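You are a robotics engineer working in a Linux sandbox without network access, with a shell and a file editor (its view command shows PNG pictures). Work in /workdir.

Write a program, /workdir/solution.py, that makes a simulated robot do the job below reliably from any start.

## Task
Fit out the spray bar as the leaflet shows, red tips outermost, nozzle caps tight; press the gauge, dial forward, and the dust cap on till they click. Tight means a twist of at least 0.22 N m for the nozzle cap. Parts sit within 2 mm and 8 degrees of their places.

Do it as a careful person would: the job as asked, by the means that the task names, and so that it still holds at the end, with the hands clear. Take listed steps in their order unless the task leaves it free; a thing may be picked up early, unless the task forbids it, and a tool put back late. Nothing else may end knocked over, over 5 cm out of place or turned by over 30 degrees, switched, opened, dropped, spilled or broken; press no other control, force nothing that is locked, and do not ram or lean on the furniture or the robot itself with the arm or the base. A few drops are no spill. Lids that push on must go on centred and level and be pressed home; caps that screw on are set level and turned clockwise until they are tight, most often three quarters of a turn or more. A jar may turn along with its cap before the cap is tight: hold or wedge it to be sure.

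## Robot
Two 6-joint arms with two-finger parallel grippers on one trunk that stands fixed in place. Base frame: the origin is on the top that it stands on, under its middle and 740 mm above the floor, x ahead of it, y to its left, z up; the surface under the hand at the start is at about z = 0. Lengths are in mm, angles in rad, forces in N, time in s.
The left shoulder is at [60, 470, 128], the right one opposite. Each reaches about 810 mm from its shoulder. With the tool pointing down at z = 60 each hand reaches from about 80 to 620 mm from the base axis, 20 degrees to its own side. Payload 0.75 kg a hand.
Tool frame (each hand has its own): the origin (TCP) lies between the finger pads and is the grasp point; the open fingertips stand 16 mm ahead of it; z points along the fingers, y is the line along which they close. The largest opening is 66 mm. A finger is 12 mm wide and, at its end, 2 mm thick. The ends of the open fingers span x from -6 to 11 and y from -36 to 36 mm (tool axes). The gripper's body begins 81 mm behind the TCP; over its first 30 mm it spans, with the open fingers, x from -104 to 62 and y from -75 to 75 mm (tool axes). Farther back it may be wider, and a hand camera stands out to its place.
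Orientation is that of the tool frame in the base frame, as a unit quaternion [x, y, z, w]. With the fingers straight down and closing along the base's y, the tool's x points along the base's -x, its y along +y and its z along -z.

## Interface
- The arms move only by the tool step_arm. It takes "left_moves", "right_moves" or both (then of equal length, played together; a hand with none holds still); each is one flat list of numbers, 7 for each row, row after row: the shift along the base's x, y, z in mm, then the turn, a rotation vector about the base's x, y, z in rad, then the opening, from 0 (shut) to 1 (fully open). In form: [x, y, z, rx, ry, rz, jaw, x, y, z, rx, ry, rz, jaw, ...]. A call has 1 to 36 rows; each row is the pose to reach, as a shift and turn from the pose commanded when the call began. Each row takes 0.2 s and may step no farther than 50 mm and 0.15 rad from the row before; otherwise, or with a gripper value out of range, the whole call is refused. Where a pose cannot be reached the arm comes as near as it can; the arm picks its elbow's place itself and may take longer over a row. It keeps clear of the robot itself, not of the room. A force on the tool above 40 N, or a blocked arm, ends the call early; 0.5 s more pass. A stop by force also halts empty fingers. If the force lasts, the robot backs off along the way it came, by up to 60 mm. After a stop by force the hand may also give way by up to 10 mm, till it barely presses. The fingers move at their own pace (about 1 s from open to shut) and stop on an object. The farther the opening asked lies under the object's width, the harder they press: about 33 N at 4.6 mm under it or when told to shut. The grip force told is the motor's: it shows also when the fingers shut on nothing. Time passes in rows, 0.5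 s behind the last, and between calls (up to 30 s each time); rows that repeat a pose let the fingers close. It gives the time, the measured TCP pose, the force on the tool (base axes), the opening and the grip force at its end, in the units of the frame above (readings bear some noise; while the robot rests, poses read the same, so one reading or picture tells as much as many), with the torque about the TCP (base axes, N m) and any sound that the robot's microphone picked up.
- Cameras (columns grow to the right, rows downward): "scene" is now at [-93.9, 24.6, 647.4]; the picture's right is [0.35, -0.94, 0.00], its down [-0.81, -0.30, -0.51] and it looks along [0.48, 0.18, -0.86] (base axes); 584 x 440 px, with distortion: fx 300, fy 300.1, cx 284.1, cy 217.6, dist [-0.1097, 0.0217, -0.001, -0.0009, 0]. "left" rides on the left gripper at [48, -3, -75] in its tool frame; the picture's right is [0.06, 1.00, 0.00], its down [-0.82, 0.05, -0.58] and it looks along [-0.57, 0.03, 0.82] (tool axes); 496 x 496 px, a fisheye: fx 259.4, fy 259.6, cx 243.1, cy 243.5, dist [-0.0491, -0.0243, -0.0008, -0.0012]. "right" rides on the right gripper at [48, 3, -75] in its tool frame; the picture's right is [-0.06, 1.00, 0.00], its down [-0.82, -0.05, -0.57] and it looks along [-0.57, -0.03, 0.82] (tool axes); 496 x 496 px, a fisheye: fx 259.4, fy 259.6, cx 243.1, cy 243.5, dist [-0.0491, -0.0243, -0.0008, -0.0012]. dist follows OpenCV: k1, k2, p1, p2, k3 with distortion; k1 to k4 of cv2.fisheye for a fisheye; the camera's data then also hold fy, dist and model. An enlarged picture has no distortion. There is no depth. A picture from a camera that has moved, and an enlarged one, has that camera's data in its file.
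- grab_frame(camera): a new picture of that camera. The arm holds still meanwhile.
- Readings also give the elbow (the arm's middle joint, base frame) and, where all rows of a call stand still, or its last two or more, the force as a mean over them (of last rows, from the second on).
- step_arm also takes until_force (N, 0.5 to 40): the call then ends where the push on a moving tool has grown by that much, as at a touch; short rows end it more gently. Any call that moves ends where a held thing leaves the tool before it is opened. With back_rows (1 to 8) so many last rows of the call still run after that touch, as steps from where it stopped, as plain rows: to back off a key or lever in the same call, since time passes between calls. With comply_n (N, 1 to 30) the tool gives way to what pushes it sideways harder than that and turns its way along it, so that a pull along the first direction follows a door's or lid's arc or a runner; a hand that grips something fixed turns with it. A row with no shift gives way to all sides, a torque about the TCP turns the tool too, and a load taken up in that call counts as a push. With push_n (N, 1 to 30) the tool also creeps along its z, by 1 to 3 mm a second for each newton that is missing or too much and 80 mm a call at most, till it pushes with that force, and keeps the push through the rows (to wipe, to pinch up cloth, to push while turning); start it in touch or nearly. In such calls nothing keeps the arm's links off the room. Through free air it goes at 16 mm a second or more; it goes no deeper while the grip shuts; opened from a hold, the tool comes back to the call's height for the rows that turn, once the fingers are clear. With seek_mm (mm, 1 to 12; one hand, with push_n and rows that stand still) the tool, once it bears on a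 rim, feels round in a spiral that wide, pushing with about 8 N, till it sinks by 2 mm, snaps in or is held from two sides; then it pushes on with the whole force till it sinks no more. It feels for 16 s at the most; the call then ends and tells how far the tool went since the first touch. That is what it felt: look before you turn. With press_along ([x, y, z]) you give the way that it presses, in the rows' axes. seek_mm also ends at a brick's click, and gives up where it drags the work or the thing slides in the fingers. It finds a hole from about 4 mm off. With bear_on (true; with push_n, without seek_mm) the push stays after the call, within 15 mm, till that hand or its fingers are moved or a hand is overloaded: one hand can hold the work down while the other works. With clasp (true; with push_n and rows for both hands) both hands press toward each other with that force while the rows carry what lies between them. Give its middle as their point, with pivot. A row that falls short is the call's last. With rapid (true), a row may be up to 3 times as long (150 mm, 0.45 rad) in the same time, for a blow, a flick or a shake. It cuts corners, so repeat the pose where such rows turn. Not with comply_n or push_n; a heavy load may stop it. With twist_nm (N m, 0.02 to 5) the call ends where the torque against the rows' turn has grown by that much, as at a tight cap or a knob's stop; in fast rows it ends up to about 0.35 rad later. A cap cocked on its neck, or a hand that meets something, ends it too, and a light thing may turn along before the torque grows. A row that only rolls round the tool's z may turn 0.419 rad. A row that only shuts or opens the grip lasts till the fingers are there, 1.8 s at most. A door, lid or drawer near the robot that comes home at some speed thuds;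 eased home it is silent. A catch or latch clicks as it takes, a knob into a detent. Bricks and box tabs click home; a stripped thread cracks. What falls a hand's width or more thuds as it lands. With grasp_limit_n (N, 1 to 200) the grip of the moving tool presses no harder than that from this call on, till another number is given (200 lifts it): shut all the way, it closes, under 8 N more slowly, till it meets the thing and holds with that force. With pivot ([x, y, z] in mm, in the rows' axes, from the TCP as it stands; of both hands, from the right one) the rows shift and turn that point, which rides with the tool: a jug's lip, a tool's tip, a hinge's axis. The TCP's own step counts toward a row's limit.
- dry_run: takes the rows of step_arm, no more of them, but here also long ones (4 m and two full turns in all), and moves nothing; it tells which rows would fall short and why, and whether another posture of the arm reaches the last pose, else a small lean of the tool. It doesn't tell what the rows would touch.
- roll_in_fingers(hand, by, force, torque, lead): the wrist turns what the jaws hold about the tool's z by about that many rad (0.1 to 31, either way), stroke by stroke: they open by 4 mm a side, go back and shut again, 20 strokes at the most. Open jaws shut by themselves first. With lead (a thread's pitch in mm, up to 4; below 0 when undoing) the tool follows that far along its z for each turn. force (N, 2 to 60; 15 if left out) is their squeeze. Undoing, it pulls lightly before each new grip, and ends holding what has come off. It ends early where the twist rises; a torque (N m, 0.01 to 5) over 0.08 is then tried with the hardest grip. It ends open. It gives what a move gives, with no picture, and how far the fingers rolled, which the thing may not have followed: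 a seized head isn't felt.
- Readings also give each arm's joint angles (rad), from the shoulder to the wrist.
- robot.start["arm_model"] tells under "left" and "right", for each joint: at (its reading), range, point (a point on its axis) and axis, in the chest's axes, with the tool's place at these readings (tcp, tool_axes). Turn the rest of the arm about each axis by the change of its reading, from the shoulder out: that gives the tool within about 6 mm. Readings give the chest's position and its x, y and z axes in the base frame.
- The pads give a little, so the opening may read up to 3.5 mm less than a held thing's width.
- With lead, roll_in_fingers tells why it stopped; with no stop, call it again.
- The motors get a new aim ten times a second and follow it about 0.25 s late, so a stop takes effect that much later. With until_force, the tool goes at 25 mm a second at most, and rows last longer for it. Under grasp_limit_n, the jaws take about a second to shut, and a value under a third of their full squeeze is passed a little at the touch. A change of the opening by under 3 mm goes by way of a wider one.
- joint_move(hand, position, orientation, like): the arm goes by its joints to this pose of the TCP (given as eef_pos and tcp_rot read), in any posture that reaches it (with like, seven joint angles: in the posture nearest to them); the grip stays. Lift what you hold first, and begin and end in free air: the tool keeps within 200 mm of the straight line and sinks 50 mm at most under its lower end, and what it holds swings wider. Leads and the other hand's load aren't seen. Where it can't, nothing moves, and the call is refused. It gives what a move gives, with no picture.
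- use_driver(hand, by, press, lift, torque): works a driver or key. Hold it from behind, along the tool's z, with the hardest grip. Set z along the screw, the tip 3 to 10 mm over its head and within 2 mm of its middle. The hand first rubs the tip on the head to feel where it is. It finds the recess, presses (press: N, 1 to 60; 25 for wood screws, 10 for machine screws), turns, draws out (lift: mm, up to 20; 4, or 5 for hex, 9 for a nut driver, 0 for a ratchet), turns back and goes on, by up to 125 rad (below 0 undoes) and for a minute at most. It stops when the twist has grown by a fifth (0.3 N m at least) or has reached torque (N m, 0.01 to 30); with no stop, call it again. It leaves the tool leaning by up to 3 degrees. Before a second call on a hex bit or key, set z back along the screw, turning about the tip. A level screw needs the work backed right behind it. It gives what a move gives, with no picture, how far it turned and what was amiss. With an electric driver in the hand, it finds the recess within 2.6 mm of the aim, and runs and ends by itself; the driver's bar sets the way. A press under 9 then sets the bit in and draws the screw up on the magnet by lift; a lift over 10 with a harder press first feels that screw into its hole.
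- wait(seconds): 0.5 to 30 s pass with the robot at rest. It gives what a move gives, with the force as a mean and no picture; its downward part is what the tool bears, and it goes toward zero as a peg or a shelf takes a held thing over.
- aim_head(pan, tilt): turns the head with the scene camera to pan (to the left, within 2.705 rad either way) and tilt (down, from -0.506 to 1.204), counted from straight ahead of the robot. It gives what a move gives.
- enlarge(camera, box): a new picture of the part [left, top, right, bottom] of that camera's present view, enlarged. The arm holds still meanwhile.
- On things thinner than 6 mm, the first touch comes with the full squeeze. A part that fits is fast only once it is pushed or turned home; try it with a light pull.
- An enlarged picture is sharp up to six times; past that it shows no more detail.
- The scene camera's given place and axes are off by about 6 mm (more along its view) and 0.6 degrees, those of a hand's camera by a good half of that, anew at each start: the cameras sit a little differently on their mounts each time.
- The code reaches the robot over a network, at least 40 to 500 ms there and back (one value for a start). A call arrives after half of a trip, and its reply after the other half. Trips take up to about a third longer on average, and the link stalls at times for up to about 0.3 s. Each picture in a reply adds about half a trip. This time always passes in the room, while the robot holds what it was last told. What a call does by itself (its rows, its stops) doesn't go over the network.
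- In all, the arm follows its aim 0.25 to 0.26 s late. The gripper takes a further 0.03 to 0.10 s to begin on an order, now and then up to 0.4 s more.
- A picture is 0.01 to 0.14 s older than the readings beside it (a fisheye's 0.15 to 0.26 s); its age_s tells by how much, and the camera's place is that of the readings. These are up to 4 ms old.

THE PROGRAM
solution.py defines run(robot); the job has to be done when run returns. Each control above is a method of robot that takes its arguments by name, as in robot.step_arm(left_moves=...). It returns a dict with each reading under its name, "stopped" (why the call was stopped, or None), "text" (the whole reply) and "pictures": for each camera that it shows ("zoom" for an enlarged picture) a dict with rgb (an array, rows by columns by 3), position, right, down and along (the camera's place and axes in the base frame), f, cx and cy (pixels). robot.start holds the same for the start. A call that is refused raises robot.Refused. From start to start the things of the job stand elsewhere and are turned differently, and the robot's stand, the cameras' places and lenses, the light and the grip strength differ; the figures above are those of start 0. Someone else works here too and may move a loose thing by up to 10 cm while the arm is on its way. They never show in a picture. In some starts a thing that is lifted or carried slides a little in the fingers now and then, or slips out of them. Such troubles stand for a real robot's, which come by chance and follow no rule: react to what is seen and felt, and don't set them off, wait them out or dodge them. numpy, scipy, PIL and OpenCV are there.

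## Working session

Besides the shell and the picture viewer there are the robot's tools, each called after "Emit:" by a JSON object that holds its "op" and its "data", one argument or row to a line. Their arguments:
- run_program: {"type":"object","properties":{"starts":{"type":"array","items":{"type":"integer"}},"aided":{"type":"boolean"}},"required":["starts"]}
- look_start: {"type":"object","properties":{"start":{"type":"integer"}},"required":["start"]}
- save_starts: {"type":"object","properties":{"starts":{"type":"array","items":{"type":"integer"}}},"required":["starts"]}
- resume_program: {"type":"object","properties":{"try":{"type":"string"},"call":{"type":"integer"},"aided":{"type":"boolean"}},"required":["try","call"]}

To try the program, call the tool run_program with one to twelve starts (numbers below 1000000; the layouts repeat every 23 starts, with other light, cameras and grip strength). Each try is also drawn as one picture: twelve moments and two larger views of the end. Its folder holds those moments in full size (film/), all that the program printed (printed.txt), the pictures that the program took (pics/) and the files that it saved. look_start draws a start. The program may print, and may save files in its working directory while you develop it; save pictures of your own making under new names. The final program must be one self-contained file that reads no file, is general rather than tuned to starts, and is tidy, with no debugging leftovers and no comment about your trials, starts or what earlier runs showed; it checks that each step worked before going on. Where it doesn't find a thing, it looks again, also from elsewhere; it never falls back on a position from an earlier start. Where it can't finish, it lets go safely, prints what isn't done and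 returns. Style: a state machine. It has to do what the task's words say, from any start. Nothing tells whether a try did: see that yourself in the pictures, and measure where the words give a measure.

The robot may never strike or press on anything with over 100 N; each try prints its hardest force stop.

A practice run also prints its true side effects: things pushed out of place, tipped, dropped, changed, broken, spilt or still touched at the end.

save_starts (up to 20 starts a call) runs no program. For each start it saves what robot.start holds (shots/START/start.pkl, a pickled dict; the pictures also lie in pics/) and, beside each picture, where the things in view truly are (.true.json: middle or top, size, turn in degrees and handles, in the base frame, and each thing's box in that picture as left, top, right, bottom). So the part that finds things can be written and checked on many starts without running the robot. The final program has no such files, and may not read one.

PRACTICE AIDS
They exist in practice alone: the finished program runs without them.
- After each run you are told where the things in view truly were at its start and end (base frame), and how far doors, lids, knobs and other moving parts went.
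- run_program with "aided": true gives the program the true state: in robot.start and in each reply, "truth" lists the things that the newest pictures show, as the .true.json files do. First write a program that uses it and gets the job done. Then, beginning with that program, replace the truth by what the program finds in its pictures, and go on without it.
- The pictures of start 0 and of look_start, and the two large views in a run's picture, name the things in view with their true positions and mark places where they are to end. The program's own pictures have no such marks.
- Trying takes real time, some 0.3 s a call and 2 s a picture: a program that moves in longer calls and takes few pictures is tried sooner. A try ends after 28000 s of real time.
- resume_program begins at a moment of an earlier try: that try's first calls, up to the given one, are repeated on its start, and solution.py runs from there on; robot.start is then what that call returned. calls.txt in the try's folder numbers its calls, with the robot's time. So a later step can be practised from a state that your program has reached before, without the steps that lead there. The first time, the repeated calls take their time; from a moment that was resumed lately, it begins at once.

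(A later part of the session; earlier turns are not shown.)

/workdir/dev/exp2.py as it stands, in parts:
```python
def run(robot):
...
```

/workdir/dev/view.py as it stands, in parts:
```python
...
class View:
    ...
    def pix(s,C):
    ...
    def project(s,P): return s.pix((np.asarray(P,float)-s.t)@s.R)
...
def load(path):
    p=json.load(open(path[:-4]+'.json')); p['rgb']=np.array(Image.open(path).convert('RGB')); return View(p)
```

View /tmp/m.png

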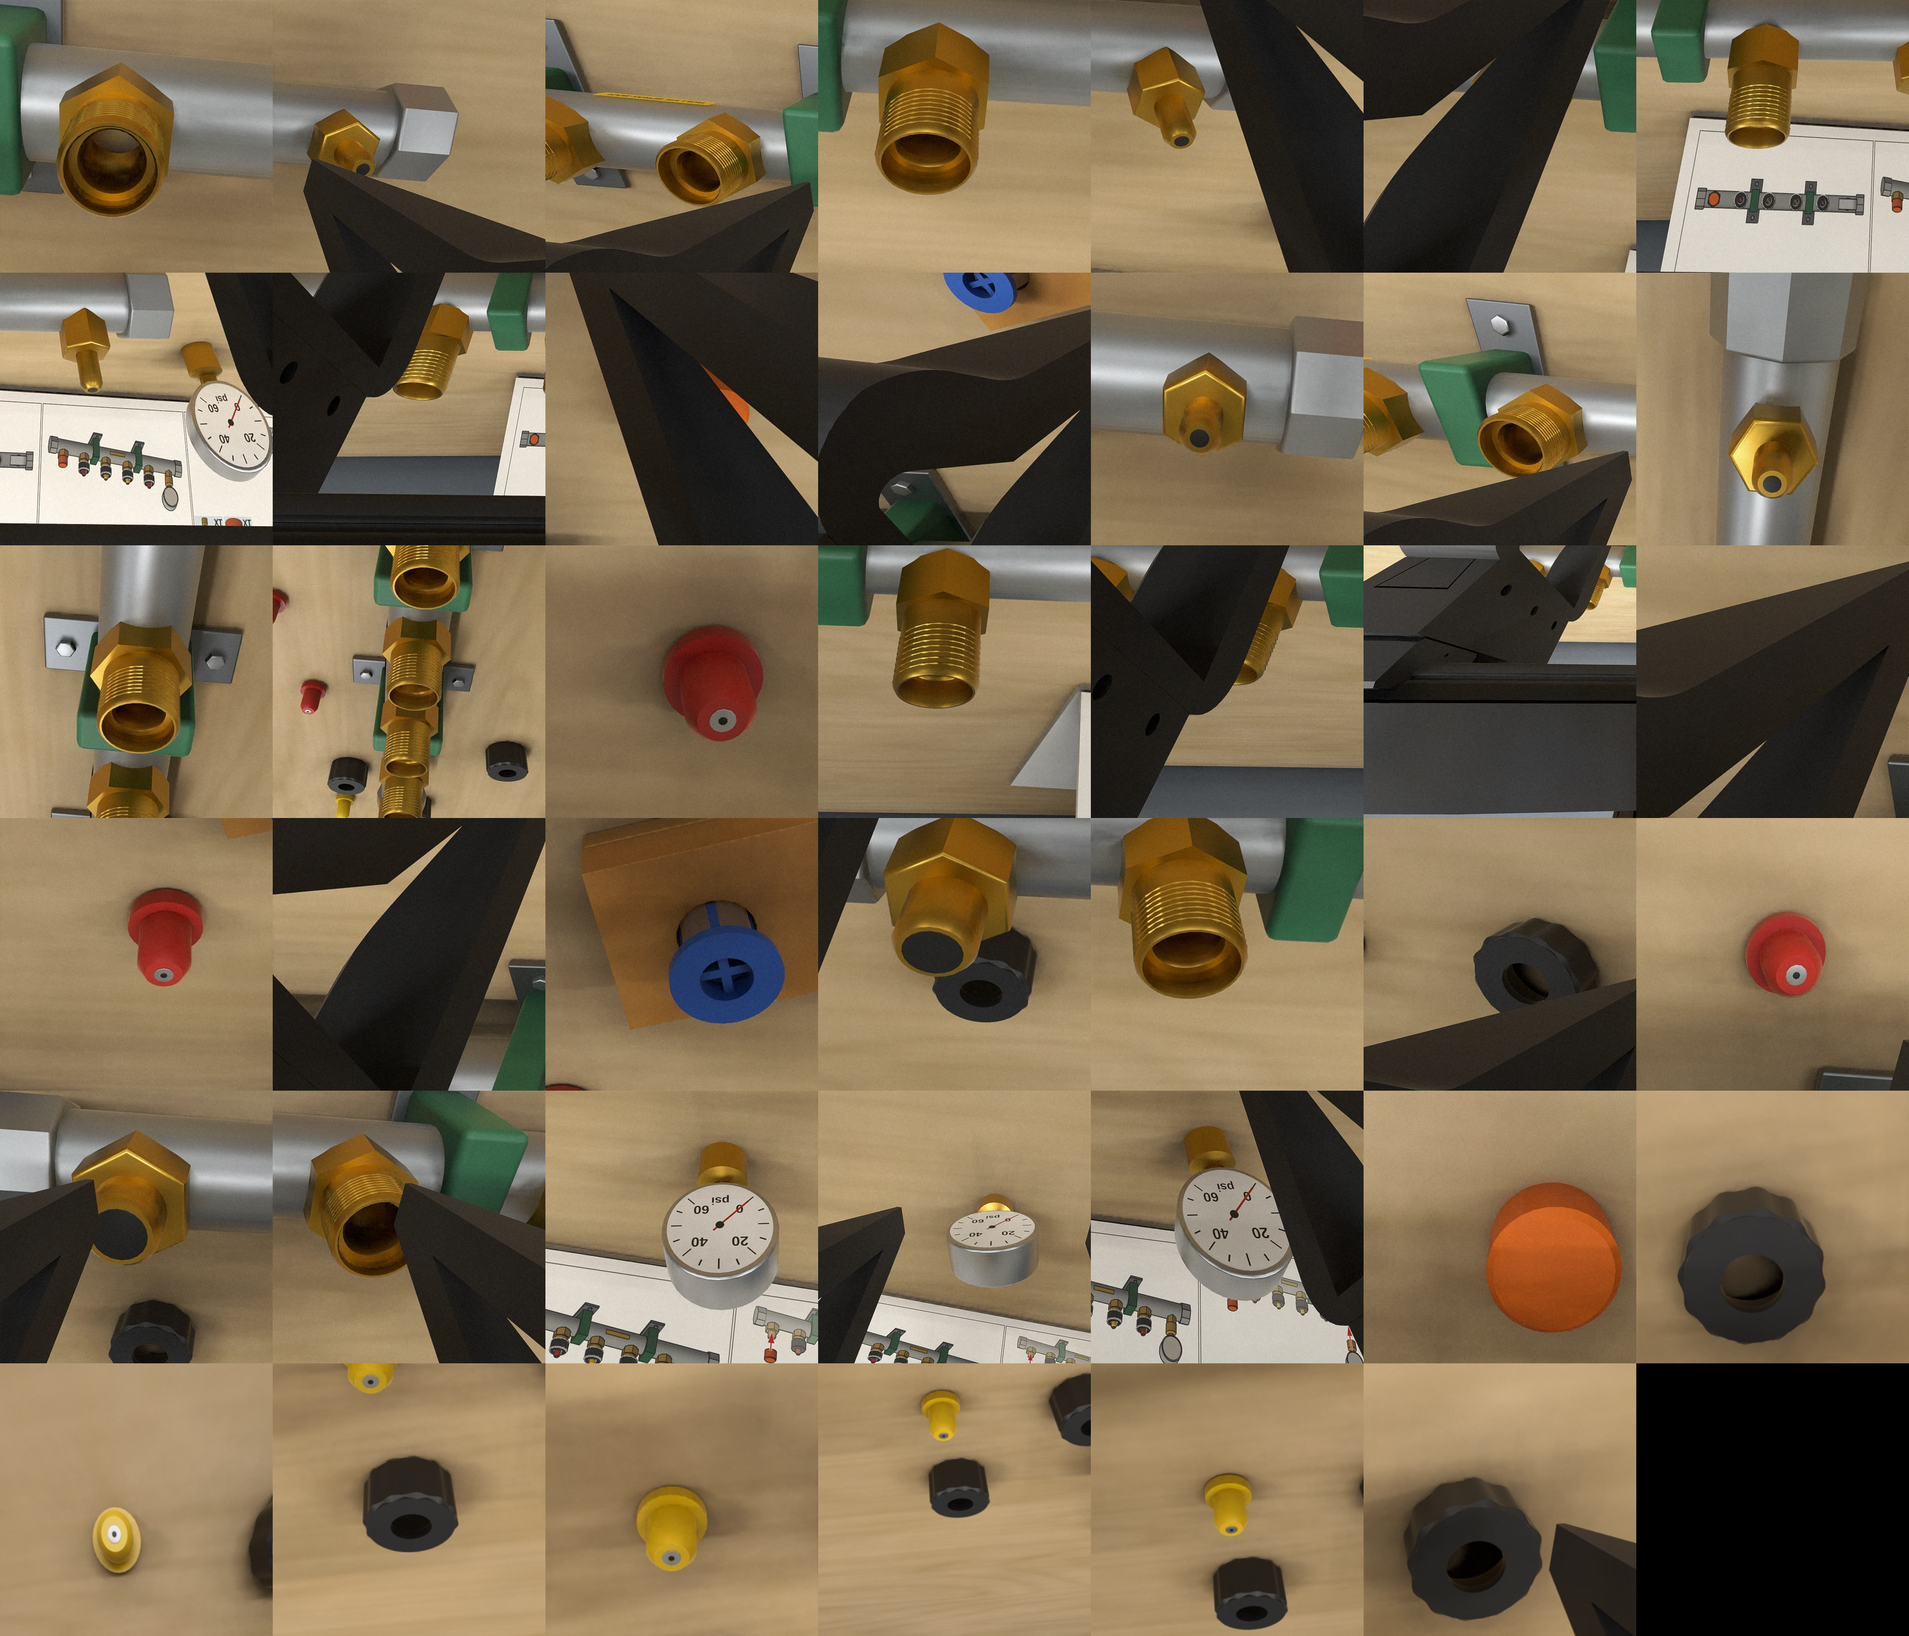

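```bash
cd /workdir; cat > dev/fit.py <<'EOF'
import numpy as np, cv2
from scipy.spatial import ConvexHull
from scipy.spatial.transform import Rotation as Rot
def rotv(v): return Rot.from_rotvec(v).as_matrix()
def unit(v): return v/np.linalg.norm(v,axis=-1,keepdims=True)
class Solid:
    def __init__(s,verts,paint,traced=True,decal=None):
        s.v=np.asarray(verts,float); s.paint=paint; s.traced=traced; s.decal=decal; s._pl=None
        s.mid=s.v.mean(0); s.size=np.linalg.norm(s.v-s.mid,axis=1).max()
    @property
    def planes(s):
        if s._pl is None: s._pl=np.unique(ConvexHull(s.v).equations.round(5),axis=0)
        return s._pl
def turned(profile,at=(0,0,0),sides=48,axis=2,phase=0.0):
    a=np.arange(sides)*2*np.pi/sides+phase
    k=1+(np.pi/sides)**2/3 if sides>12 else 1
    v=np.array([[k*r*np.cos(t),k*r*np.sin(t),z] for r,z in profile for t in a])
    return np.roll(v,axis-2,axis=1)+at
def block(x,y,z,bevel=0.0):
    out=[]
    for k in range(3 if bevel else 1):
        for i in (0,1):
            for j in (0,1):
                for l in (0,1):
                    p=np.array([x[i],y[j],z[l]],float); d=bevel*(1-2*np.array([i,j,l]));d[k]=0; out.append(p+d)
    return np.array(out)
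def likeness(rgb,paint):
    r,g,b=np.moveaxis(np.asarray(rgb,np.float32),-1,0); n=r+g+b+20
    if paint=='brass': return (r-b)/n/0.25+(g-b)/n/0.6
    if paint=='yellow': return (r+g-2*b)/n/0.35
    if paint=='red': return (r-g)/n/0.3
    if paint=='orange': return (2*r-g-b)/n/0.45
    if paint=='blue': return (b-r)/n/0.4
    if paint=='green': return (g-r)/n/0.25
    if paint=='grey': return (b-r)/n/0.18
    if paint=='black': return -np.log(n)/0.8
    if paint=='white': return np.log(3*np.minimum(np.minimum(r,g),b)+20)/0.6
def outline(view,solids,R,t,step=4.0):
    eye=(view.t-t)@R; X=[];T=[];own=[];src=[]
    for i,s in enumerate(solids):
        if not s.traced or (s.decal is not None and (eye-s.mid)@s.decal<=0.15*np.linalg.norm(eye-s.mid)): continue
        w=unit(s.mid-eye); a=unit(np.cross(w,[.6,.64,.48])); b=np.cross(w,a); d=s.v-eye
        depth=d@w
        if depth.min()<1: 
            continue
        flat=np.c_[d@a,d@b]/depth[:,None]
        h=cv2.convexHull(flat.astype(np.float32)*1000,returnPoints=False)[:,0]; h2=np.roll(h,-1)
        u=unit(d); arc=np.r_[0,np.cumsum(np.linalg.norm(u[h2]-u[h],axis=1))]*view.f[0]
        at=np.arange(step/2,arc[-1],step); k=np.searchsorted(arc,at)-1; f=(at-arc[k])/(arc[k+1]-arc[k])
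        X.append(s.v[h[k]]*(1-f[:,None])+s.v[h2[k]]*f[:,None]); T.append(unit(s.v[h2[k]]-s.v[h[k]])); own.append(np.full(len(k),i)); src.append(np.c_[h[k],h2[k],f])
    if not X: return None
    X,T,own,src=map(np.concatenate,(X,T,own,src))
    C=(X@R.T+t-view.t)@view.R; px=view.pix(C); H,W=view.rgb.shape[:2]
    ok=(px>3).all(1)&(px<[W-4,H-4]).all(1)&(unit(C)[:,2]>(0.48 if view.model=='fisheye' else 0.1))
    X,T,own,src,px=X[ok],T[ok],own[ok],src[ok],px[ok]
    paints=np.array([s.paint for s in solids])[own]; ok=np.ones(len(X),bool); d=X-eye; dist=np.linalg.norm(d,axis=1); d/=dist[:,None]
    isdecal=np.array([s.decal is not None for s in solids])[own]
    for i,s in enumerate(solids):
        if s.decal is not None: continue
        m=ok&(own!=i)&(np.linalg.norm(np.cross(d,s.mid-eye),axis=1)<s.size+1)
        if not m.any(): continue
        gap=s.planes[:,:3]@eye+s.planes[:,3]; rate=d[m]@s.planes[:,:3].T
        def span(grow):
            with np.errstate(divide='ignore',invalid='ignore'): c=-(gap-grow)/rate
            return np.where(rate<0,c,0).max(1),np.where(rate>0,c,1e9).min(1)
        near,far=span(-0.1); hidden=(near<far)&(near<dist[m]-0.3)
        near,far=span(0.3); merged=(near<far)&(paints[m]==s.paint)&~isdecal[m]
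        ok[m]=~(hidden|merged)
    X,T,own,src,px,paints=X[ok],T[ok],own[ok],src[ok],px[ok],paints[ok]
    e=unit(view.project((X+0.1*T)@R.T+t)-px); n=np.c_[e[:,1],-e[:,0]]
    return X,px,n,paints,own,src
def edges(view,px,n,paints,reach):
    """offset along n of the edge, and how clear it is"""
    pad=4; wide=max(1,int(round(reach/5))); 
    s=np.arange(-reach-pad-wide,reach+pad+wide+.1,0.5,dtype=np.float32)
    if not hasattr(view,'img'): view.img=view.rgb.astype(np.float32)
    prof=0
    for side in (-1,0,1):
        m=(px+side*np.c_[-n[:,1],n[:,0]])[:,None]+s[None,:,None]*n[:,None]
        prof=prof+cv2.remap(view.img,m[...,0].astype(np.float32),m[...,1].astype(np.float32),cv2.INTER_LINEAR,borderMode=cv2.BORDER_REPLICATE)/3
    like=np.zeros(prof.shape[:2])
    for p in set(paints): like[paints==p]=likeness(prof[paints==p],p)
    k=2*(wide+1); cs=np.c_[np.zeros(len(px)),np.cumsum(like,1)]; idx=np.where(np.abs(s)<=reach)[0]
    drop=((cs[:,idx]-cs[:,idx-k])-(cs[:,idx+k+1]-cs[:,idx+1]))/k
    best=np.argmax(np.minimum(drop,3)*(1-0.5*(s[idx]/reach)**2),1); rows=np.arange(len(px)); j=idx[best]; clear=drop[rows,best]
    win=prof[rows[:,None],j[:,None]+np.arange(-7,8)]
    dirn=win[:,-5:-1].mean(1)-win[:,1:5].mean(1); line=np.einsum('nkc,nc->nk',win,dirn)
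    g=np.maximum(line[:,2:]-line[:,:-2],0)*np.exp(-0.5*(np.arange(-6,7)/7.)**2); g=np.maximum(g-0.35*g.max(1,keepdims=True),0)
    off=s[j]+0.5*(g@np.arange(-6,7))/(g.sum(1)+1e-6)
    return off,clear
def fit(views,solids,R,t,reaches=(12,6,3,3),sig_t=20.,sig_r=0.1,step=4.,full=False):
    R0,t0=R.copy(),np.array(t,float); t=t0.copy(); P=np.diag(np.r_[np.ones(3)/sig_t,np.ones(3)/sig_r]**2)
    for reach in reaches:
        obs=[]
        for v in views:
            o=outline(v,solids,R,t,step)
            if o is None or len(o[0])==0: continue
            X,px,n,paints,own,src=o; off,clear=edges(v,px,n,paints,reach)
            obs.append((v,X,px+off[:,None]*n,n,np.clip((clear-0.2)/0.3,0,1),own,src))
        if not obs: return None
        for it in range(6):
            A=[];b=[];W=[]
            for v,X,e,n,w,_,_ in obs:
                Y=X@R.T; p=v.project(Y+t); G=np.stack([((v.project(Y+t+0.01*a)-p)*n).sum(1)/0.01 for a in np.eye(3)],1)
                A.append(np.c_[G,np.cross(Y,G)]); b.append(((e-p)*n).sum(1)); W.append(w)
            A,b,W=map(np.concatenate,(A,b,W)); sc=max(0.6,reach*0.6**(it+.5))
            w=W/(1+(b/sc)**2)**2/4/max(sc,1)**2
            H=A.T@(A*w[:,None])+P; x=np.linalg.solve(H,A.T@(w*b)-P@np.r_[t-t0,Rot.from_matrix(R@R0.T).as_rotvec()])
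            t=t+x[:3]; R=rotv(x[3:])@R
    good=(W>0.3)&(np.abs(b)<1.5)
    out=dict(R=R,t=t,share=good.mean(),n=int(good.sum()),rms=np.sqrt(np.mean(b[good]**2)) if good.any() else 9,cov=np.linalg.inv(H))
    if full: out['obs']=obs
    return out
def overlay(view,solids,R,t,scale=1,f=None):
    im=cv2.resize(view.rgb,None,fx=scale,fy=scale,interpolation=cv2.INTER_CUBIC).copy()
    o=outline(view,solids,R,t,3./scale)
    if o is not None:
        for p in o[1]: 
            q=((p+.5)*scale).astype(int); im[q[1],q[0]]=(255,0,255) if scale else 0; im[q[1],min(q[0]+1,im.shape[1]-1)]=(0,255,255)
    return im
def tile(ims,cols,out):
    h=max(i.shape[0] for i in ims);w=max(i.shape[1] for i in ims);rows=(len(ims)+cols-1)//cols
    W=np.zeros((h*rows,w*cols,3),np.uint8)
    for k,i in enumerate(ims): W[(k//cols)*h:(k//cols)*h+i.shape[0],(k%cols)*w:(k%cols)*w+i.shape[1]]=i
    cv2.imwrite(out,W[...,::-1])
EOF
cat > dev/barm.py <<'EOF'
from fit import *
D0=dict(p1=108.,p2=36.,g=178.,d=178.,top=78.,rt=12.5,rc=11.8,hx=16.7,hz1=60.,hz0=46.,pr=16.,pz=33.,cy=73.,cw=9.,cx=24.,cz=57.,
 px=45.,py=14.,pt=3.,gh=12.,gz1=58.,gz0=46.,gr=5.,gt=76.,gd=3.,dh=16.,dz1=60.,dz0=46.,dr=10.,dt=76.,dd=7.,e0=196.,e1=222.,er=22.)
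def bar(D):
    S=[]
    for y in (D['p1'],D['p2'],-D['p2'],-D['p1']):
        S.append(Solid(turned([(D['rt'],D['hz1']),(D['rt'],D['top']-1),(D['rc'],D['top'])],(0,y,0)),'brass'))
        S.append(Solid(turned([(D['hx'],D['hz0']),(D['hx'],D['hz1'])],(0,y,0),6),'brass'))
    for k,y in (('g',D['g']),('d',-D['d'])):
        S.append(Solid(turned([(D[k+'r'],D[k+'z1']),(D[k+'r'],D[k+'t']-1.5),(D[k+'r']-1,D[k+'t'])],(0,y,0)),'brass'))
        S.append(Solid(turned([(D[k+'h'],D[k+'z0']),(D[k+'h'],D[k+'z1'])],(0,y,0),6),'brass'))
        S.append(Solid(turned([(D[k+'d'],D[k+'t'])],(0,y,0)),'grey',decal=np.array([0,0,1.])))
    for y in (D['cy'],-D['cy']):
        S.append(Solid(block((-D['cx'],D['cx']),(y-D['cw'],y+D['cw']),(D['pt']-2,D['cz']),2.0),'green'))
        S.append(Solid(block((-D['px'],D['px']),(y-D['py'],y+D['py']),(0,D['pt'])),'grey'))
    ys=np.linspace(-D['e0'],D['e0'],7)
    for a,b in zip(ys,ys[1:]): S.append(Solid(turned([(D['pr'],a),(D['pr'],b)],(0,0,D['pz']),axis=1),'grey'))
    for s in (1,-1): S.append(Solid(turned([(D['er'],s*D['e0']),(D['er'],s*D['e1'])],(0,0,D['pz']),6,axis=1,phase=np.pi/6),'grey'))
    return S
EOF
cat > dev/an4.py <<'EOF'
import sys; sys.path.insert(0,'dev')
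from view import *
from barm import *
import time
np.set_printoptions(precision=1,suppress=True,linewidth=200)
S=bar(D0);R=rotv([0,0,0.005]);t=np.array([300.8,165,0]);ims=[]
for f in ['003_start0/pics/007_zoom','003_start0/pics/008_zoom','004_start0/pics/011_zoom','004_start0/pics/023_zoom']:
    v=load('runs/'+f+'.png')
    if '004_s' in f: v.t=v.t+[3,13,12]; v.R=rotv(np.radians([.7,2.7,1.6]))@v.R
    t0=time.time();r=fit([v],S,R,t,sig_r=.01,sig_t=5);print(time.time()-t0,r['t'],r['share'],r['rms'])
    ims.append(overlay(v,S,r['R'],r['t'],1.5))
tile(ims,2,'/tmp/m.png')
EOF
python3 dev/an4.py
```

```text
0.10242962837219238 [299.3 164.8   1.5] 0.36231884057971014 0.7701722202892761
0.09394526481628418 [300.7 164.5  -0.3] 0.39748201438848924 0.7067775440132883
0.08229517936706543 [298.1 164.3   2.1] 0.4227467811158798 0.6895540590580904
0.07908058166503906 [300.9 160.   -0.3] 0.4584269662921348 0.6221183145921376
```

View /tmp/m.png

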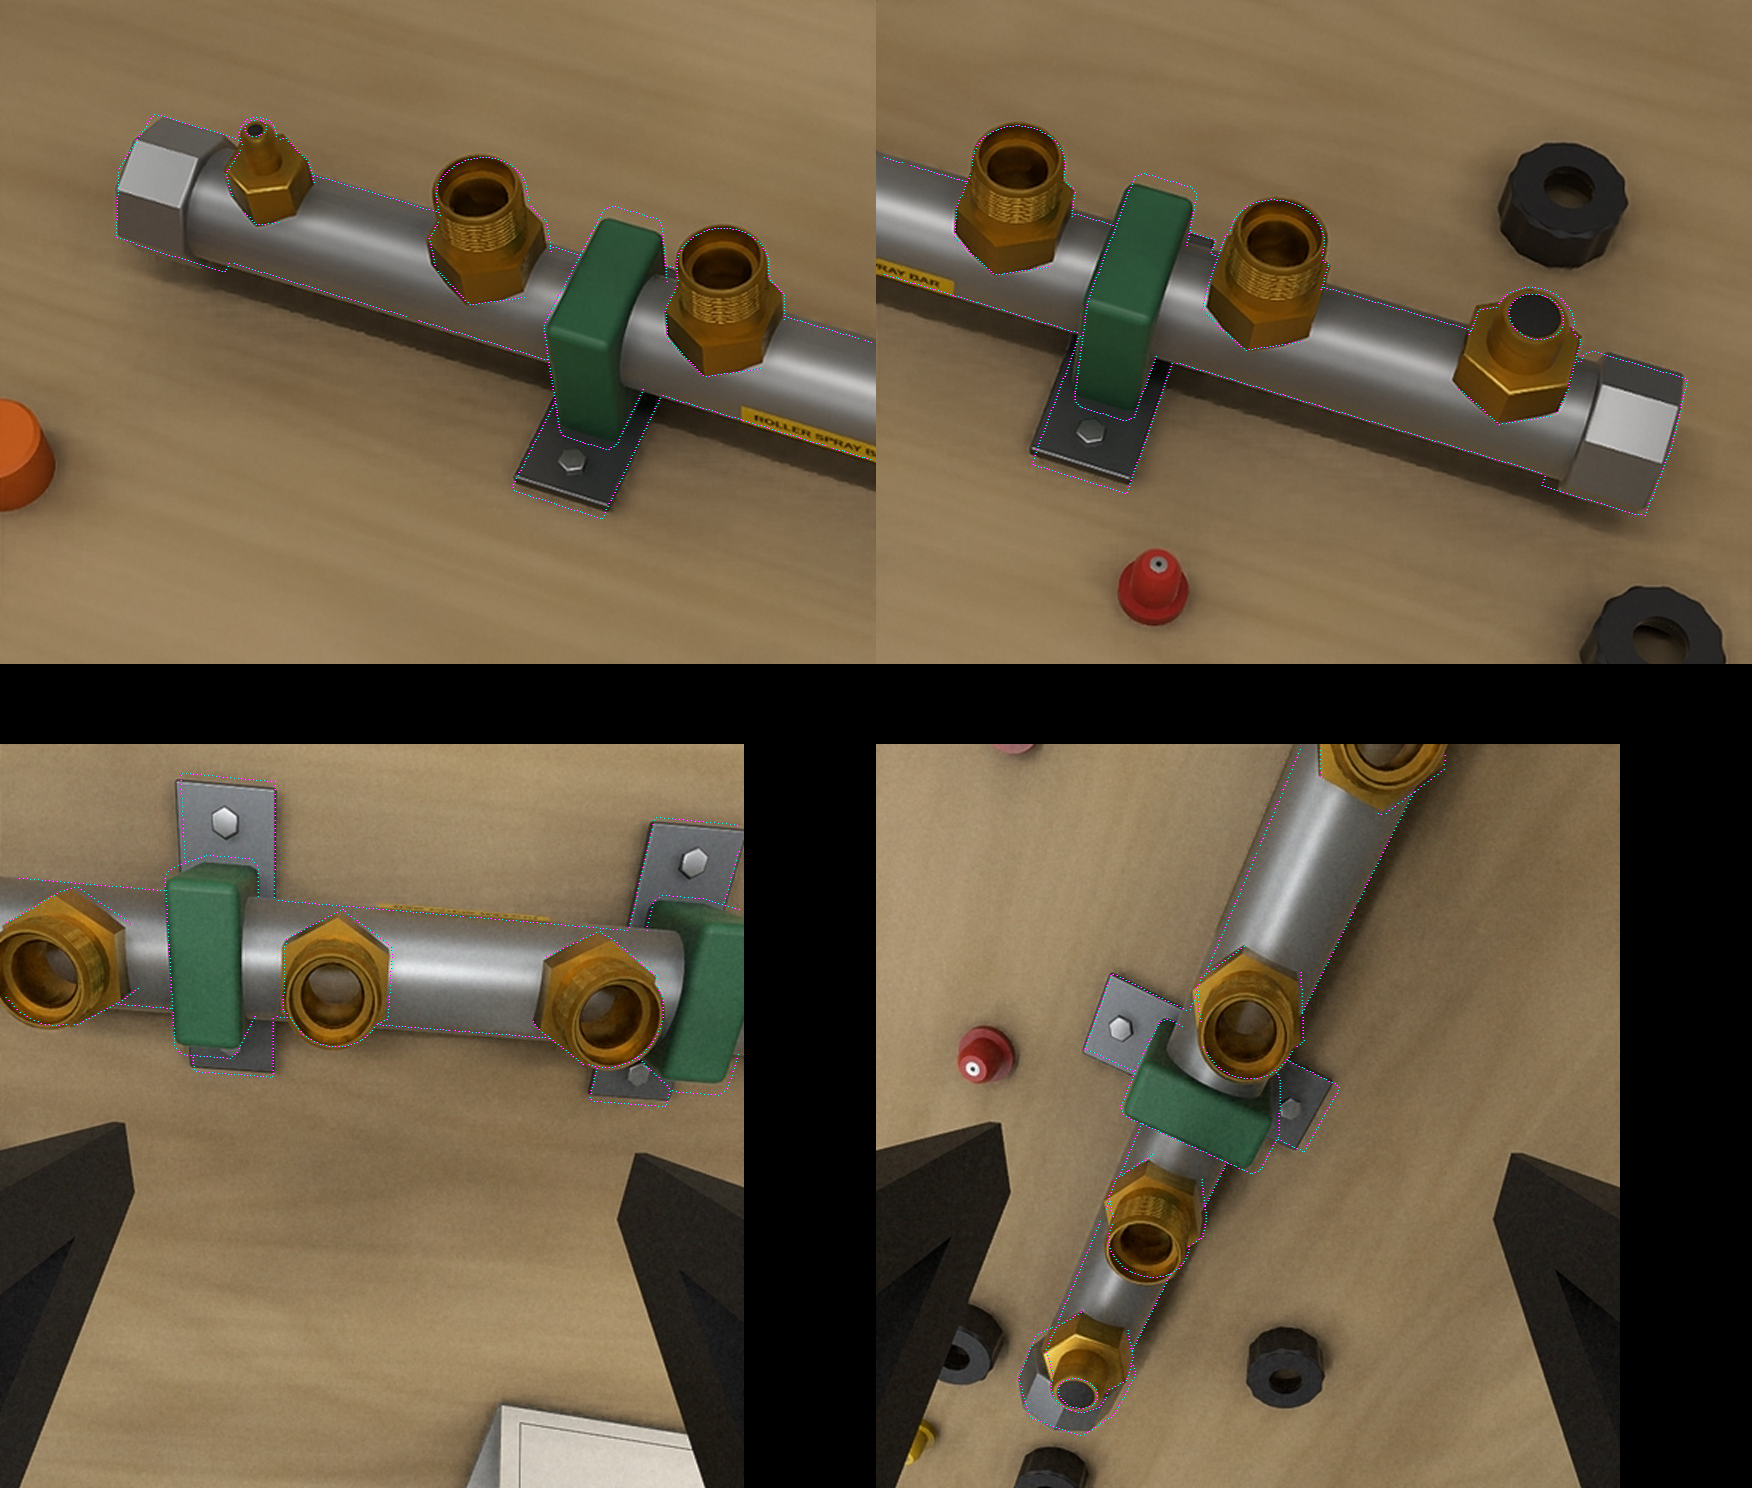

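```bash
cd /workdir; cat > dev/dims.py <<'EOF'
from fit import *
import glob,os
from view import load
def groups_of(run,cam='left'):
    G=[];last=None
    for f in sorted(glob.glob(f'runs/{run}/pics/*.png')):
        v=load(f); v.name=run[:3]+'/'+os.path.basename(f)[:-4]
        if last is not None and np.linalg.norm(v.t-last)<0.35: G[-1].append(v)
        else: G.append([v])
        last=v.t
    return G
def joint(model,D,groups,poses,free,prior,reach,pose_prior=None,step=4):
    """one round: find edges, then Gauss-Newton on dims and poses"""
    S=model(D);obs=[]
    for g,(R,t) in zip(groups,poses):
        o=[]
        for v in g:
            r=outline(v,S,R,t,step)
            if r is None or len(r[0])==0: continue
            X,px,n,paints,own,src=r; off,clear=edges(v,px,n,paints,reach)
            o.append((v,px+off[:,None]*n,n,np.clip((clear-.2)/.3,0,1),own,src))
        obs.append(o)
    def pts(S):
        base=np.r_[0,np.cumsum([len(s.v) for s in S])];V=np.concatenate([s.v for s in S])
        return [[V[base[own]+src[:,0].astype(int)]*(1-src[:,2:])+V[base[own]+src[:,1].astype(int)]*src[:,2:] for v,e,n,w,own,src in o] for o in obs]
    nf=len(free);X0=pts(S);dX=[]
    for k in free:
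        E=dict(D);E[k]+=0.01;dX.append(pts(model(E)))
    for it in range(5):
        X=pts(model(D));N=nf+6*len(groups);H=np.eye(N)*1e-6;B=np.zeros(N);allb=[];stats=[]
        for gi,o in enumerate(obs):
            R,t=poses[gi];idx=np.r_[np.arange(nf),nf+6*gi+np.arange(6)];gb=[]
            for vi,(v,e,n,w,own,src) in enumerate(o):
                Y=X[gi][vi]@R.T;p=v.project(Y+t);G=np.stack([((v.project(Y+t+0.01*a)-p)*n).sum(1)/0.01 for a in np.eye(3)],1)
                A=np.c_[np.stack([(((d[gi][vi]-X0[gi][vi])@R.T)*G).sum(1)/.01 for d in dX],1),G,np.cross(Y,G)]
                b=((e-p)*n).sum(1);sc=max(.7,reach*.6**(it+1));ww=w/(1+(b/sc)**2)**2/4
                H[np.ix_(idx,idx)]+=A.T@(A*ww[:,None]);B[idx]+=A.T@(ww*b);gb+=list(b[w>.5])
            gb=np.array(gb);allb+=list(gb);stats.append((len(gb),round(float(np.median(np.abs(gb))),2) if len(gb) else 0))
            i=nf+6*gi;H[i:i+6,i:i+6]+=np.diag([.01]*3+[100]*3)
            if pose_prior and gi in pose_prior:
                R0,t0,st,sr=pose_prior[gi];P=np.r_[np.ones(3)/st,np.ones(3)/sr]**2
                H[i:i+6,i:i+6]+=np.diag(P);B[i:i+6]-=P*np.r_[t-t0,Rot.from_matrix(R@R0.T).as_rotvec()]
        for i,k in enumerate(free):
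            m,s=prior.get(k,(D[k],1.0));H[i,i]+=1/s**2;B[i]+=(m-D[k])/s**2
        x=np.linalg.solve(H,B)
        for i,k in enumerate(free):D[k]+=x[i]
        for gi in range(len(groups)):
            d=x[nf+6*gi:][:6];poses[gi]=(rotv(d[3:])@poses[gi][0],poses[gi][1]+d[:3])
    return stats,np.sqrt(np.diag(np.linalg.inv(H))[:nf])
EOF
cat > dev/an5.py <<'EOF'
import sys; sys.path.insert(0,'dev')
from dims import *
from barm import *
import pickle
np.set_printoptions(precision=1,suppress=True,linewidth=200)
D=dict(D0,cx=21.5,px=44.,pr=16.5,bx=300.,by=165.,ba=0.3,tf=9.5,tz=4.,tr=6.5,tc=15.,tt=4.,th=19.,ti=2.4,sf=9.5,sz0=24.5,sz1=27.,or0=13.8,or1=13.,oz=17.5,oc=12.,oh=18.5)
TH={'r1':(207,147),'r2':(227,48),'y1':(71,85),'y2':(244,-155),'s1':(95,313),'s2':(112,266),'s3':(128,219),'s4':(145,171),'o':(211,378)}
prior={}
for k,p in TH.items():
    D[k+'X'],D[k+'Y']=map(float,p);prior[k+'X']=(p[0],.3);prior[k+'Y']=(p[1],.3)
prior['sz1']=(27,.3);prior['th']=(19,.3)
def world(D):
    S=bar(D);R=rotv([0,0,np.radians(D['ba'])])
    S=[Solid(s.v@R.T+[D['bx'],D['by'],0],s.paint,s.traced,s.decal) for s in S]
    for k in TH:
        at=(D[k+'X'],D[k+'Y'],0)
        if k[0] in 'ry':
            p='red' if k[0]=='r' else 'yellow'
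            S+=[Solid(turned([(D['tf'],0),(D['tf'],D['tz'])],at),p),Solid(turned([(D['tr'],D['tz']),(D['tr'],D['tc']),(D['tt'],D['th'])],at),p),Solid(turned([(D['ti'],D['th'])],at),'grey',decal=np.array([0,0,1.]))]
        if k[0]=='s': S+=[Solid(turned([(D['sf'],D['sz0']),(D['sf'],D['sz1'])],at),'blue')]
        if k[0]=='o': S+=[Solid(turned([(D['or0'],0),(D['or1'],D['oz']),(D['oc'],D['oh'])],at),'orange')]
    return S
G=[g for g in groups_of('004_start0')+groups_of('005_start0') if 'left' in g[0].name and g[0].t[1]<400 and g[0].t[2]<400]
sc=groups_of('003_start0')[-1];sc=[v for v in sc if v.name[4:7] in('000','007','008','009','011','012')]
S=world(D);poses=[];keep=[]
for g in G:
    Rc=rotv(np.radians([.5,2.5,1.5])).T;R=Rc;t=g[0].t-Rc@(g[0].t+[3,12,11])
    r=fit(g[:1],S,R,t,reaches=(25,16,10,6,4,3),sig_t=100,sig_r=.05,step=3)
    print(g[0].name,len(g),round(r['share'],2),r['n'],'dcam',r['R'].T@(g[0].t-r['t'])-g[0].t,np.degrees(Rot.from_matrix(r['R'].T).as_rotvec()))
    if r['share']>.5: poses.append((r['R'],r['t']));keep.append(g)
keep.append(sc);poses.append((np.eye(3),np.zeros(3)))
free=list(D)
for reach in (10,8,6,4,3,3):
    st,sd=joint(world,D,keep,poses,free,prior,reach)
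print(st);print(' '.join(f'{k}={D[k]:.2f}({s:.2f})' for k,s in zip(free,sd)))
for g,(R,t) in zip(keep,poses): print(g[0].name,g[0].t,'dcam',R.T@(g[0].t-t)-g[0].t,np.degrees(Rot.from_matrix(R.T).as_rotvec()))
pickle.dump((D,[[v.name for v in g] for g in keep],poses),open('dev/bar0.pkl','wb'))
S=world(D);ims=[]
for g,(R,t) in zip(keep,poses):
    for v in g:
        if v.name in ['005/'+n+'_zoom' for n in ('007','016','026','036','052','072','062','111','065')]: ims.append(overlay(v,S,R,t,1.25))
tile(ims,3,'/tmp/m.png')
EOF
time python3 dev/an5.py
```

```text
004/004_left 2 0.59 349 dcam [-0.4 15.6 11.2] [0.1 1.9 1.5]
004/010_left 2 0.57 373 dcam [ 3.3 17.5 11.6] [0.2 2.3 1.3]
004/016_left 2 0.6 334 dcam [ 3.6 20.2 13.1] [-0.4  2.1  0.8]
004/022_left 2 0.55 310 dcam [ 4.2 19.8 10.2] [0.1 2.8 1.6]
004/028_left 2 0.27 197 dcam [ 4.1 12.5 14.5] [0.9 3.8 2.6]
004/034_left 2 0.45 322 dcam [ 2.3 20.4  9.6] [0.  2.4 1.4]
004/040_left 2 0.62 227 dcam [-4.5 14.3 19.4] [0.5 1.7 1.8]
005/006_left 4 0.56 349 dcam [ 0.1 13.4  9.3] [0.7 2.4 2. ]
005/015_left 4 0.3 217 dcam [-0.3 12.5 11.1] [1.  2.9 2.6]
005/024_left 6 0.27 186 dcam [ 0.7  2.2 16.8] [1.3 4.2 5.4]
005/035_left 3 0.56 247 dcam [-1.9 14.1 11. ] [0.1 1.8 2.1]
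005/041_left 4 0.44 283 dcam [-1.6 23.2 10.3] [-0.   2.3  2.2]
005/050_left 6 0.27 230 dcam [-1.  10.4 -2.4] [ 0.7 -1.3  3.6]
005/061_left 4 0.32 248 dcam [ 5.3  6.7 17.1] [1.5 3.8 4.1]
005/071_left 5 0.34 232 dcam [ 3.4 20.  13.6] [-0.3  2.9  0.8]
005/081_left 3 0.47 289 dcam [ 3.4 18.1 11.4] [-0.3  2.3  1.2]
005/103_left 2 0.37 97 dcam [-3.5 19.1 14.2] [0.9 1.6 2.1]
005/110_left 2 0.19 68 dcam [ 0.5 17.3 10. ] [0.2 2.4 1. ]
[(557, 0.46), (666, 0.31), (558, 0.35), (650, 0.32), (227, 0.32), (828, 0.24), (571, 0.32), (1183, 0.28)]
p1=108.12(0.13) p2=36.07(0.08) g=176.20(0.20) d=176.26(0.20) top=73.65(0.28) rt=12.39(0.07) rc=11.78(0.21) hx=16.52(0.04) hz1=54.95(0.27) hz0=40.89(0.21) pr=16.63(0.06) pz=28.82(0.24) cy=72.11(0.09) cw=9.78(0.09) cx=21.77(0.08) cz=48.85(0.23) px=42.64(0.09) py=14.43(0.07) pt=0.65(0.30) gh=11.99(0.05) gz1=55.62(0.30) gz0=42.01(0.37) gr=4.55(0.19) gt=71.06(0.27) gd=2.22(0.05) dh=16.38(0.15) dz1=56.16(0.50) dz0=41.93(0.40) dr=8.76(0.32) dt=71.26(0.33) dd=6.64(0.11) e0=191.77(0.78) e1=219.58(0.23) er=20.88(0.15) bx=300.69(0.22) by=150.58(0.19) ba=0.02(0.06) tf=9.43(0.14) tz=2.74(0.71) tr=6.33(0.36) tc=13.07(0.86) tt=3.45(0.39) th=18.99(0.29) ti=-1.45(0.41) sf=9.06(0.15) sz0=24.21(0.67) sz1=26.90(0.29) or0=13.86(0.34) or1=11.73(1.00) oz=15.92(1.00) oc=13.73(0.31) oh=15.60(0.77) r1X=207.00(0.25) r1Y=147.04(0.26) r2X=227.00(0.22) r2Y=47.99(0.21) y1X=71.01(0.30) y1Y=85.00(0.30) y2X=244.00(0.27) y2Y=-155.04(0.26) s1X=95.04(0.23) s1Y=313.00(0.24) s2X=111.94(0.23) s2Y=265.90(0.22) s3X=128.07(0.21) s3Y=218.91(0.22) s4X=144.95(0.22) s4Y=171.19(0.22) oX=211.00(0.26) oY=378.02(0.26)
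004/004_left [251.5 257.8 271.9] dcam [1.7 1.9 2.8] [-0.3  2.2  1.2]
004/010_left [252.7 116.3 273.8] dcam [3.1 3.  3.7] [0.1 2.2 1. ]
004/016_left [232.5  -3.2 272.2] dcam [4.1 2.8 4.2] [0.6 2.  0.7]
004/022_left [279.  165.2 274. ] dcam [3.1 5.7 2.6] [0.1 2.4 1.1]
004/040_left [252.7 399.1 275.8] dcam [-1.4 -1.   2. ] [-0.8  1.5  1.4]
005/006_left [252.3 262.4 184.3] dcam [0.7 1.3 2.1] [-0.3  1.9  1.5]
005/035_left [251.7 332.8 183.1] dcam [ 0.7 -0.1  1.7] [-0.5  2.   1.7]
003/000_scene [-93.9  24.6 647.4] dcam [ 4.5 -7.2 -9.3] [-0.1  0.2 -0.6]
real	0m15.068s
user	0m17.134s
sys	0m0.374s
```

View /tmp/m.png

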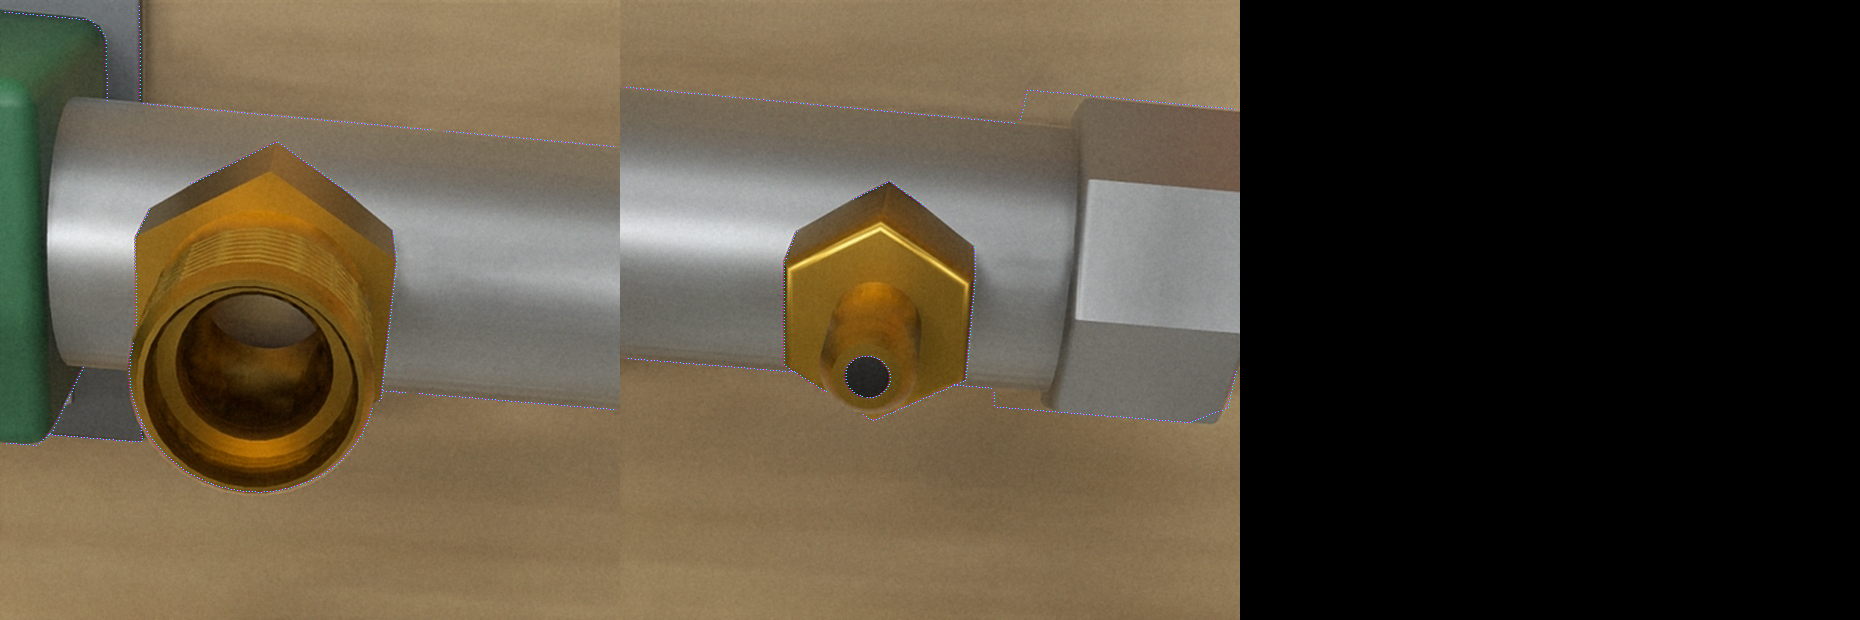

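```bash
cd /workdir; python3 - <<'EOF'
s=open('dev/an5.py').read()
s=s.replace("def world(D):","D=pickle.load(open('dev/bar0.pkl','rb'))[0];D.update(e0=197.,pt=2.,ti=2.4,tz=4.,tr=6.5,tc=15.,tt=4.,sf=9.5,or0=13.8,or1=13.,oz=17.5,oc=12.,oh=18.5,gr=4.5,dr=9.5)\ndef world(D):")
s=s.replace("[3,12,11]","[2,2,3]").replace("[.5,2.5,1.5]","[0,2.2,1.3]").replace("r['share']>.5","r['share']>.25").replace("sig_t=100,sig_r=.05","sig_t=5,sig_r=.01").replace("(25,16,10,6,4,3)","(10,6,4,3)")
s=s.replace("keep.append(sc);poses.append((np.eye(3),np.zeros(3)))","keep.append(sc);poses.append(pickle.load(open('dev/bar0.pkl','rb'))[2][-1])").replace("open('dev/bar0.pkl','wb')","open('dev/bar1.pkl','wb')").replace("    print(g[0].name,len(g)","    0 and print(g[0].name,len(g)")
s=s.replace("(10,8,6,4,3,3)","(12,12,10,8,6,4,3,3)")
open('dev/an5.py','w').write(s)
EOF
time python3 dev/an5.py
```

```text
[(561, 0.42), (674, 0.34), (574, 0.39), (666, 0.36), (489, 0.36), (636, 0.26), (231, 0.37), (847, 0.26), (695, 0.46), (754, 0.49), (580, 0.33), (1383, 0.41), (795, 0.37), (664, 0.48), (792, 0.34), (598, 0.33), (114, 0.31), (315, 0.21), (1224, 0.31)]
p1=108.19(0.09) p2=36.05(0.06) g=176.29(0.15) d=176.25(0.15) top=74.57(0.15) rt=12.39(0.03) rc=11.88(0.09) hx=16.54(0.02) hz1=55.26(0.13) hz0=41.27(0.11) pr=16.65(0.04) pz=29.00(0.13) cy=72.13(0.07) cw=9.73(0.05) cx=21.80(0.05) cz=49.26(0.12) px=42.64(0.06) py=14.45(0.06) pt=0.74(0.18) gh=12.00(0.04) gz1=56.21(0.17) gz0=42.54(0.22) gr=4.67(0.09) gt=71.57(0.16) gd=2.23(0.04) dh=16.54(0.05) dz1=55.90(0.21) dz0=42.24(0.18) dr=8.86(0.06) dt=71.44(0.15) dd=6.69(0.03) e0=198.53(0.39) e1=219.74(0.20) er=21.13(0.10) bx=300.79(0.17) by=150.42(0.15) ba=0.09(0.05) tf=9.43(0.04) tz=4.04(0.19) tr=6.46(0.10) tc=13.50(0.35) tt=4.30(0.07) th=18.44(0.10) ti=2.34(0.03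) sf=9.43(0.04) sz0=24.78(0.25) sz1=26.72(0.20) or0=13.66(0.12) or1=13.66(0.09) oz=16.69(0.32) oc=11.48(1.00) oh=17.26(1.00) r1X=207.12(0.14) r1Y=147.26(0.13) r2X=226.85(0.16) r2Y=47.81(0.17) y1X=71.04(0.26) y1Y=84.87(0.26) y2X=243.95(0.25) y2Y=-155.03(0.25) s1X=95.04(0.20) s1Y=313.07(0.21) s2X=111.77(0.16) s2Y=265.89(0.18) s3X=128.31(0.15) s3Y=218.78(0.16) s4X=144.98(0.14) s4Y=171.30(0.15) oX=210.94(0.22) oY=378.03(0.23)
004/004_left [251.5 257.8 271.9] dcam [1.6 1.5 3.3] [-0.3  2.2  1.3]
004/010_left [252.7 116.3 273.8] dcam [3.3 3.  4. ] [0.1 2.2 1.1]
004/016_left [232.5  -3.2 272.2] dcam [4.7 2.7 4.7] [0.5 2.1 0.7]
004/022_left [279.  165.2 274. ] dcam [3.5 5.2 3.1] [0.2 2.4 1.1]
004/028_left [112.9 239.6 194.5] dcam [2.2 1.1 4.4] [0.6 2.2 1.7]
004/034_left [160.1 124.8 194.8] dcam [3.1 3.9 5.2] [0.5 2.4 1.5]
004/040_left [252.7 399.1 275.8] dcam [-1.3 -1.2  2.6] [-0.8  1.6  1.4]
005/006_left [252.3 262.4 184.3] dcam [1.  0.9 2.9] [-0.2  2.   1.6]
005/015_left [177.8 263.3 173.3] dcam [1.6 1.4 3.6] [-0.   2.4  1.6]
005/024_left [ 91.1 265.7 139.7] dcam [2.8 1.2 5.6] [0.6 2.6 1.9]
005/035_left [251.7 332.8 183.1] dcam [ 0.4 -0.5  2.3] [-0.4  1.9  1.7]
005/041_left [297.5 378.2 181.9] dcam [-0.1  4.5  0.4] [-0.5  2.1  1.7]
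005/050_left [131.8 117.  134. ] dcam [3.6 1.9 4.7] [0.6 2.3 1.6]
005/061_left [ 61.2 141.1 126. ] dcam [4.2 1.5 5.5] [0.9 2.  1.9]
005/071_left [174.    8.5 173.1] dcam [4.4 2.  5. ] [0.7 2.2 1.3]
005/081_left [239.4  -1.9 178. ] dcam [4.2 2.4 4.3] [0.3 2.2 1.1]
005/103_left [279.9 384.6 130.7] dcam [-0.7 -0.3  3. ] [-0.5  1.4  1.7]
005/110_left [163.5 368.3 123.5] dcam [ 0.3 -0.9  1.8] [-0.4  1.8  2. ]
003/000_scene [-93.9  24.6 647.4] dcam [ 6.7 -8.7 -7.3] [-0.1  0.4 -0.5]
real	0m19.630s
user	0m24.150s
sys	0m0.415s
```

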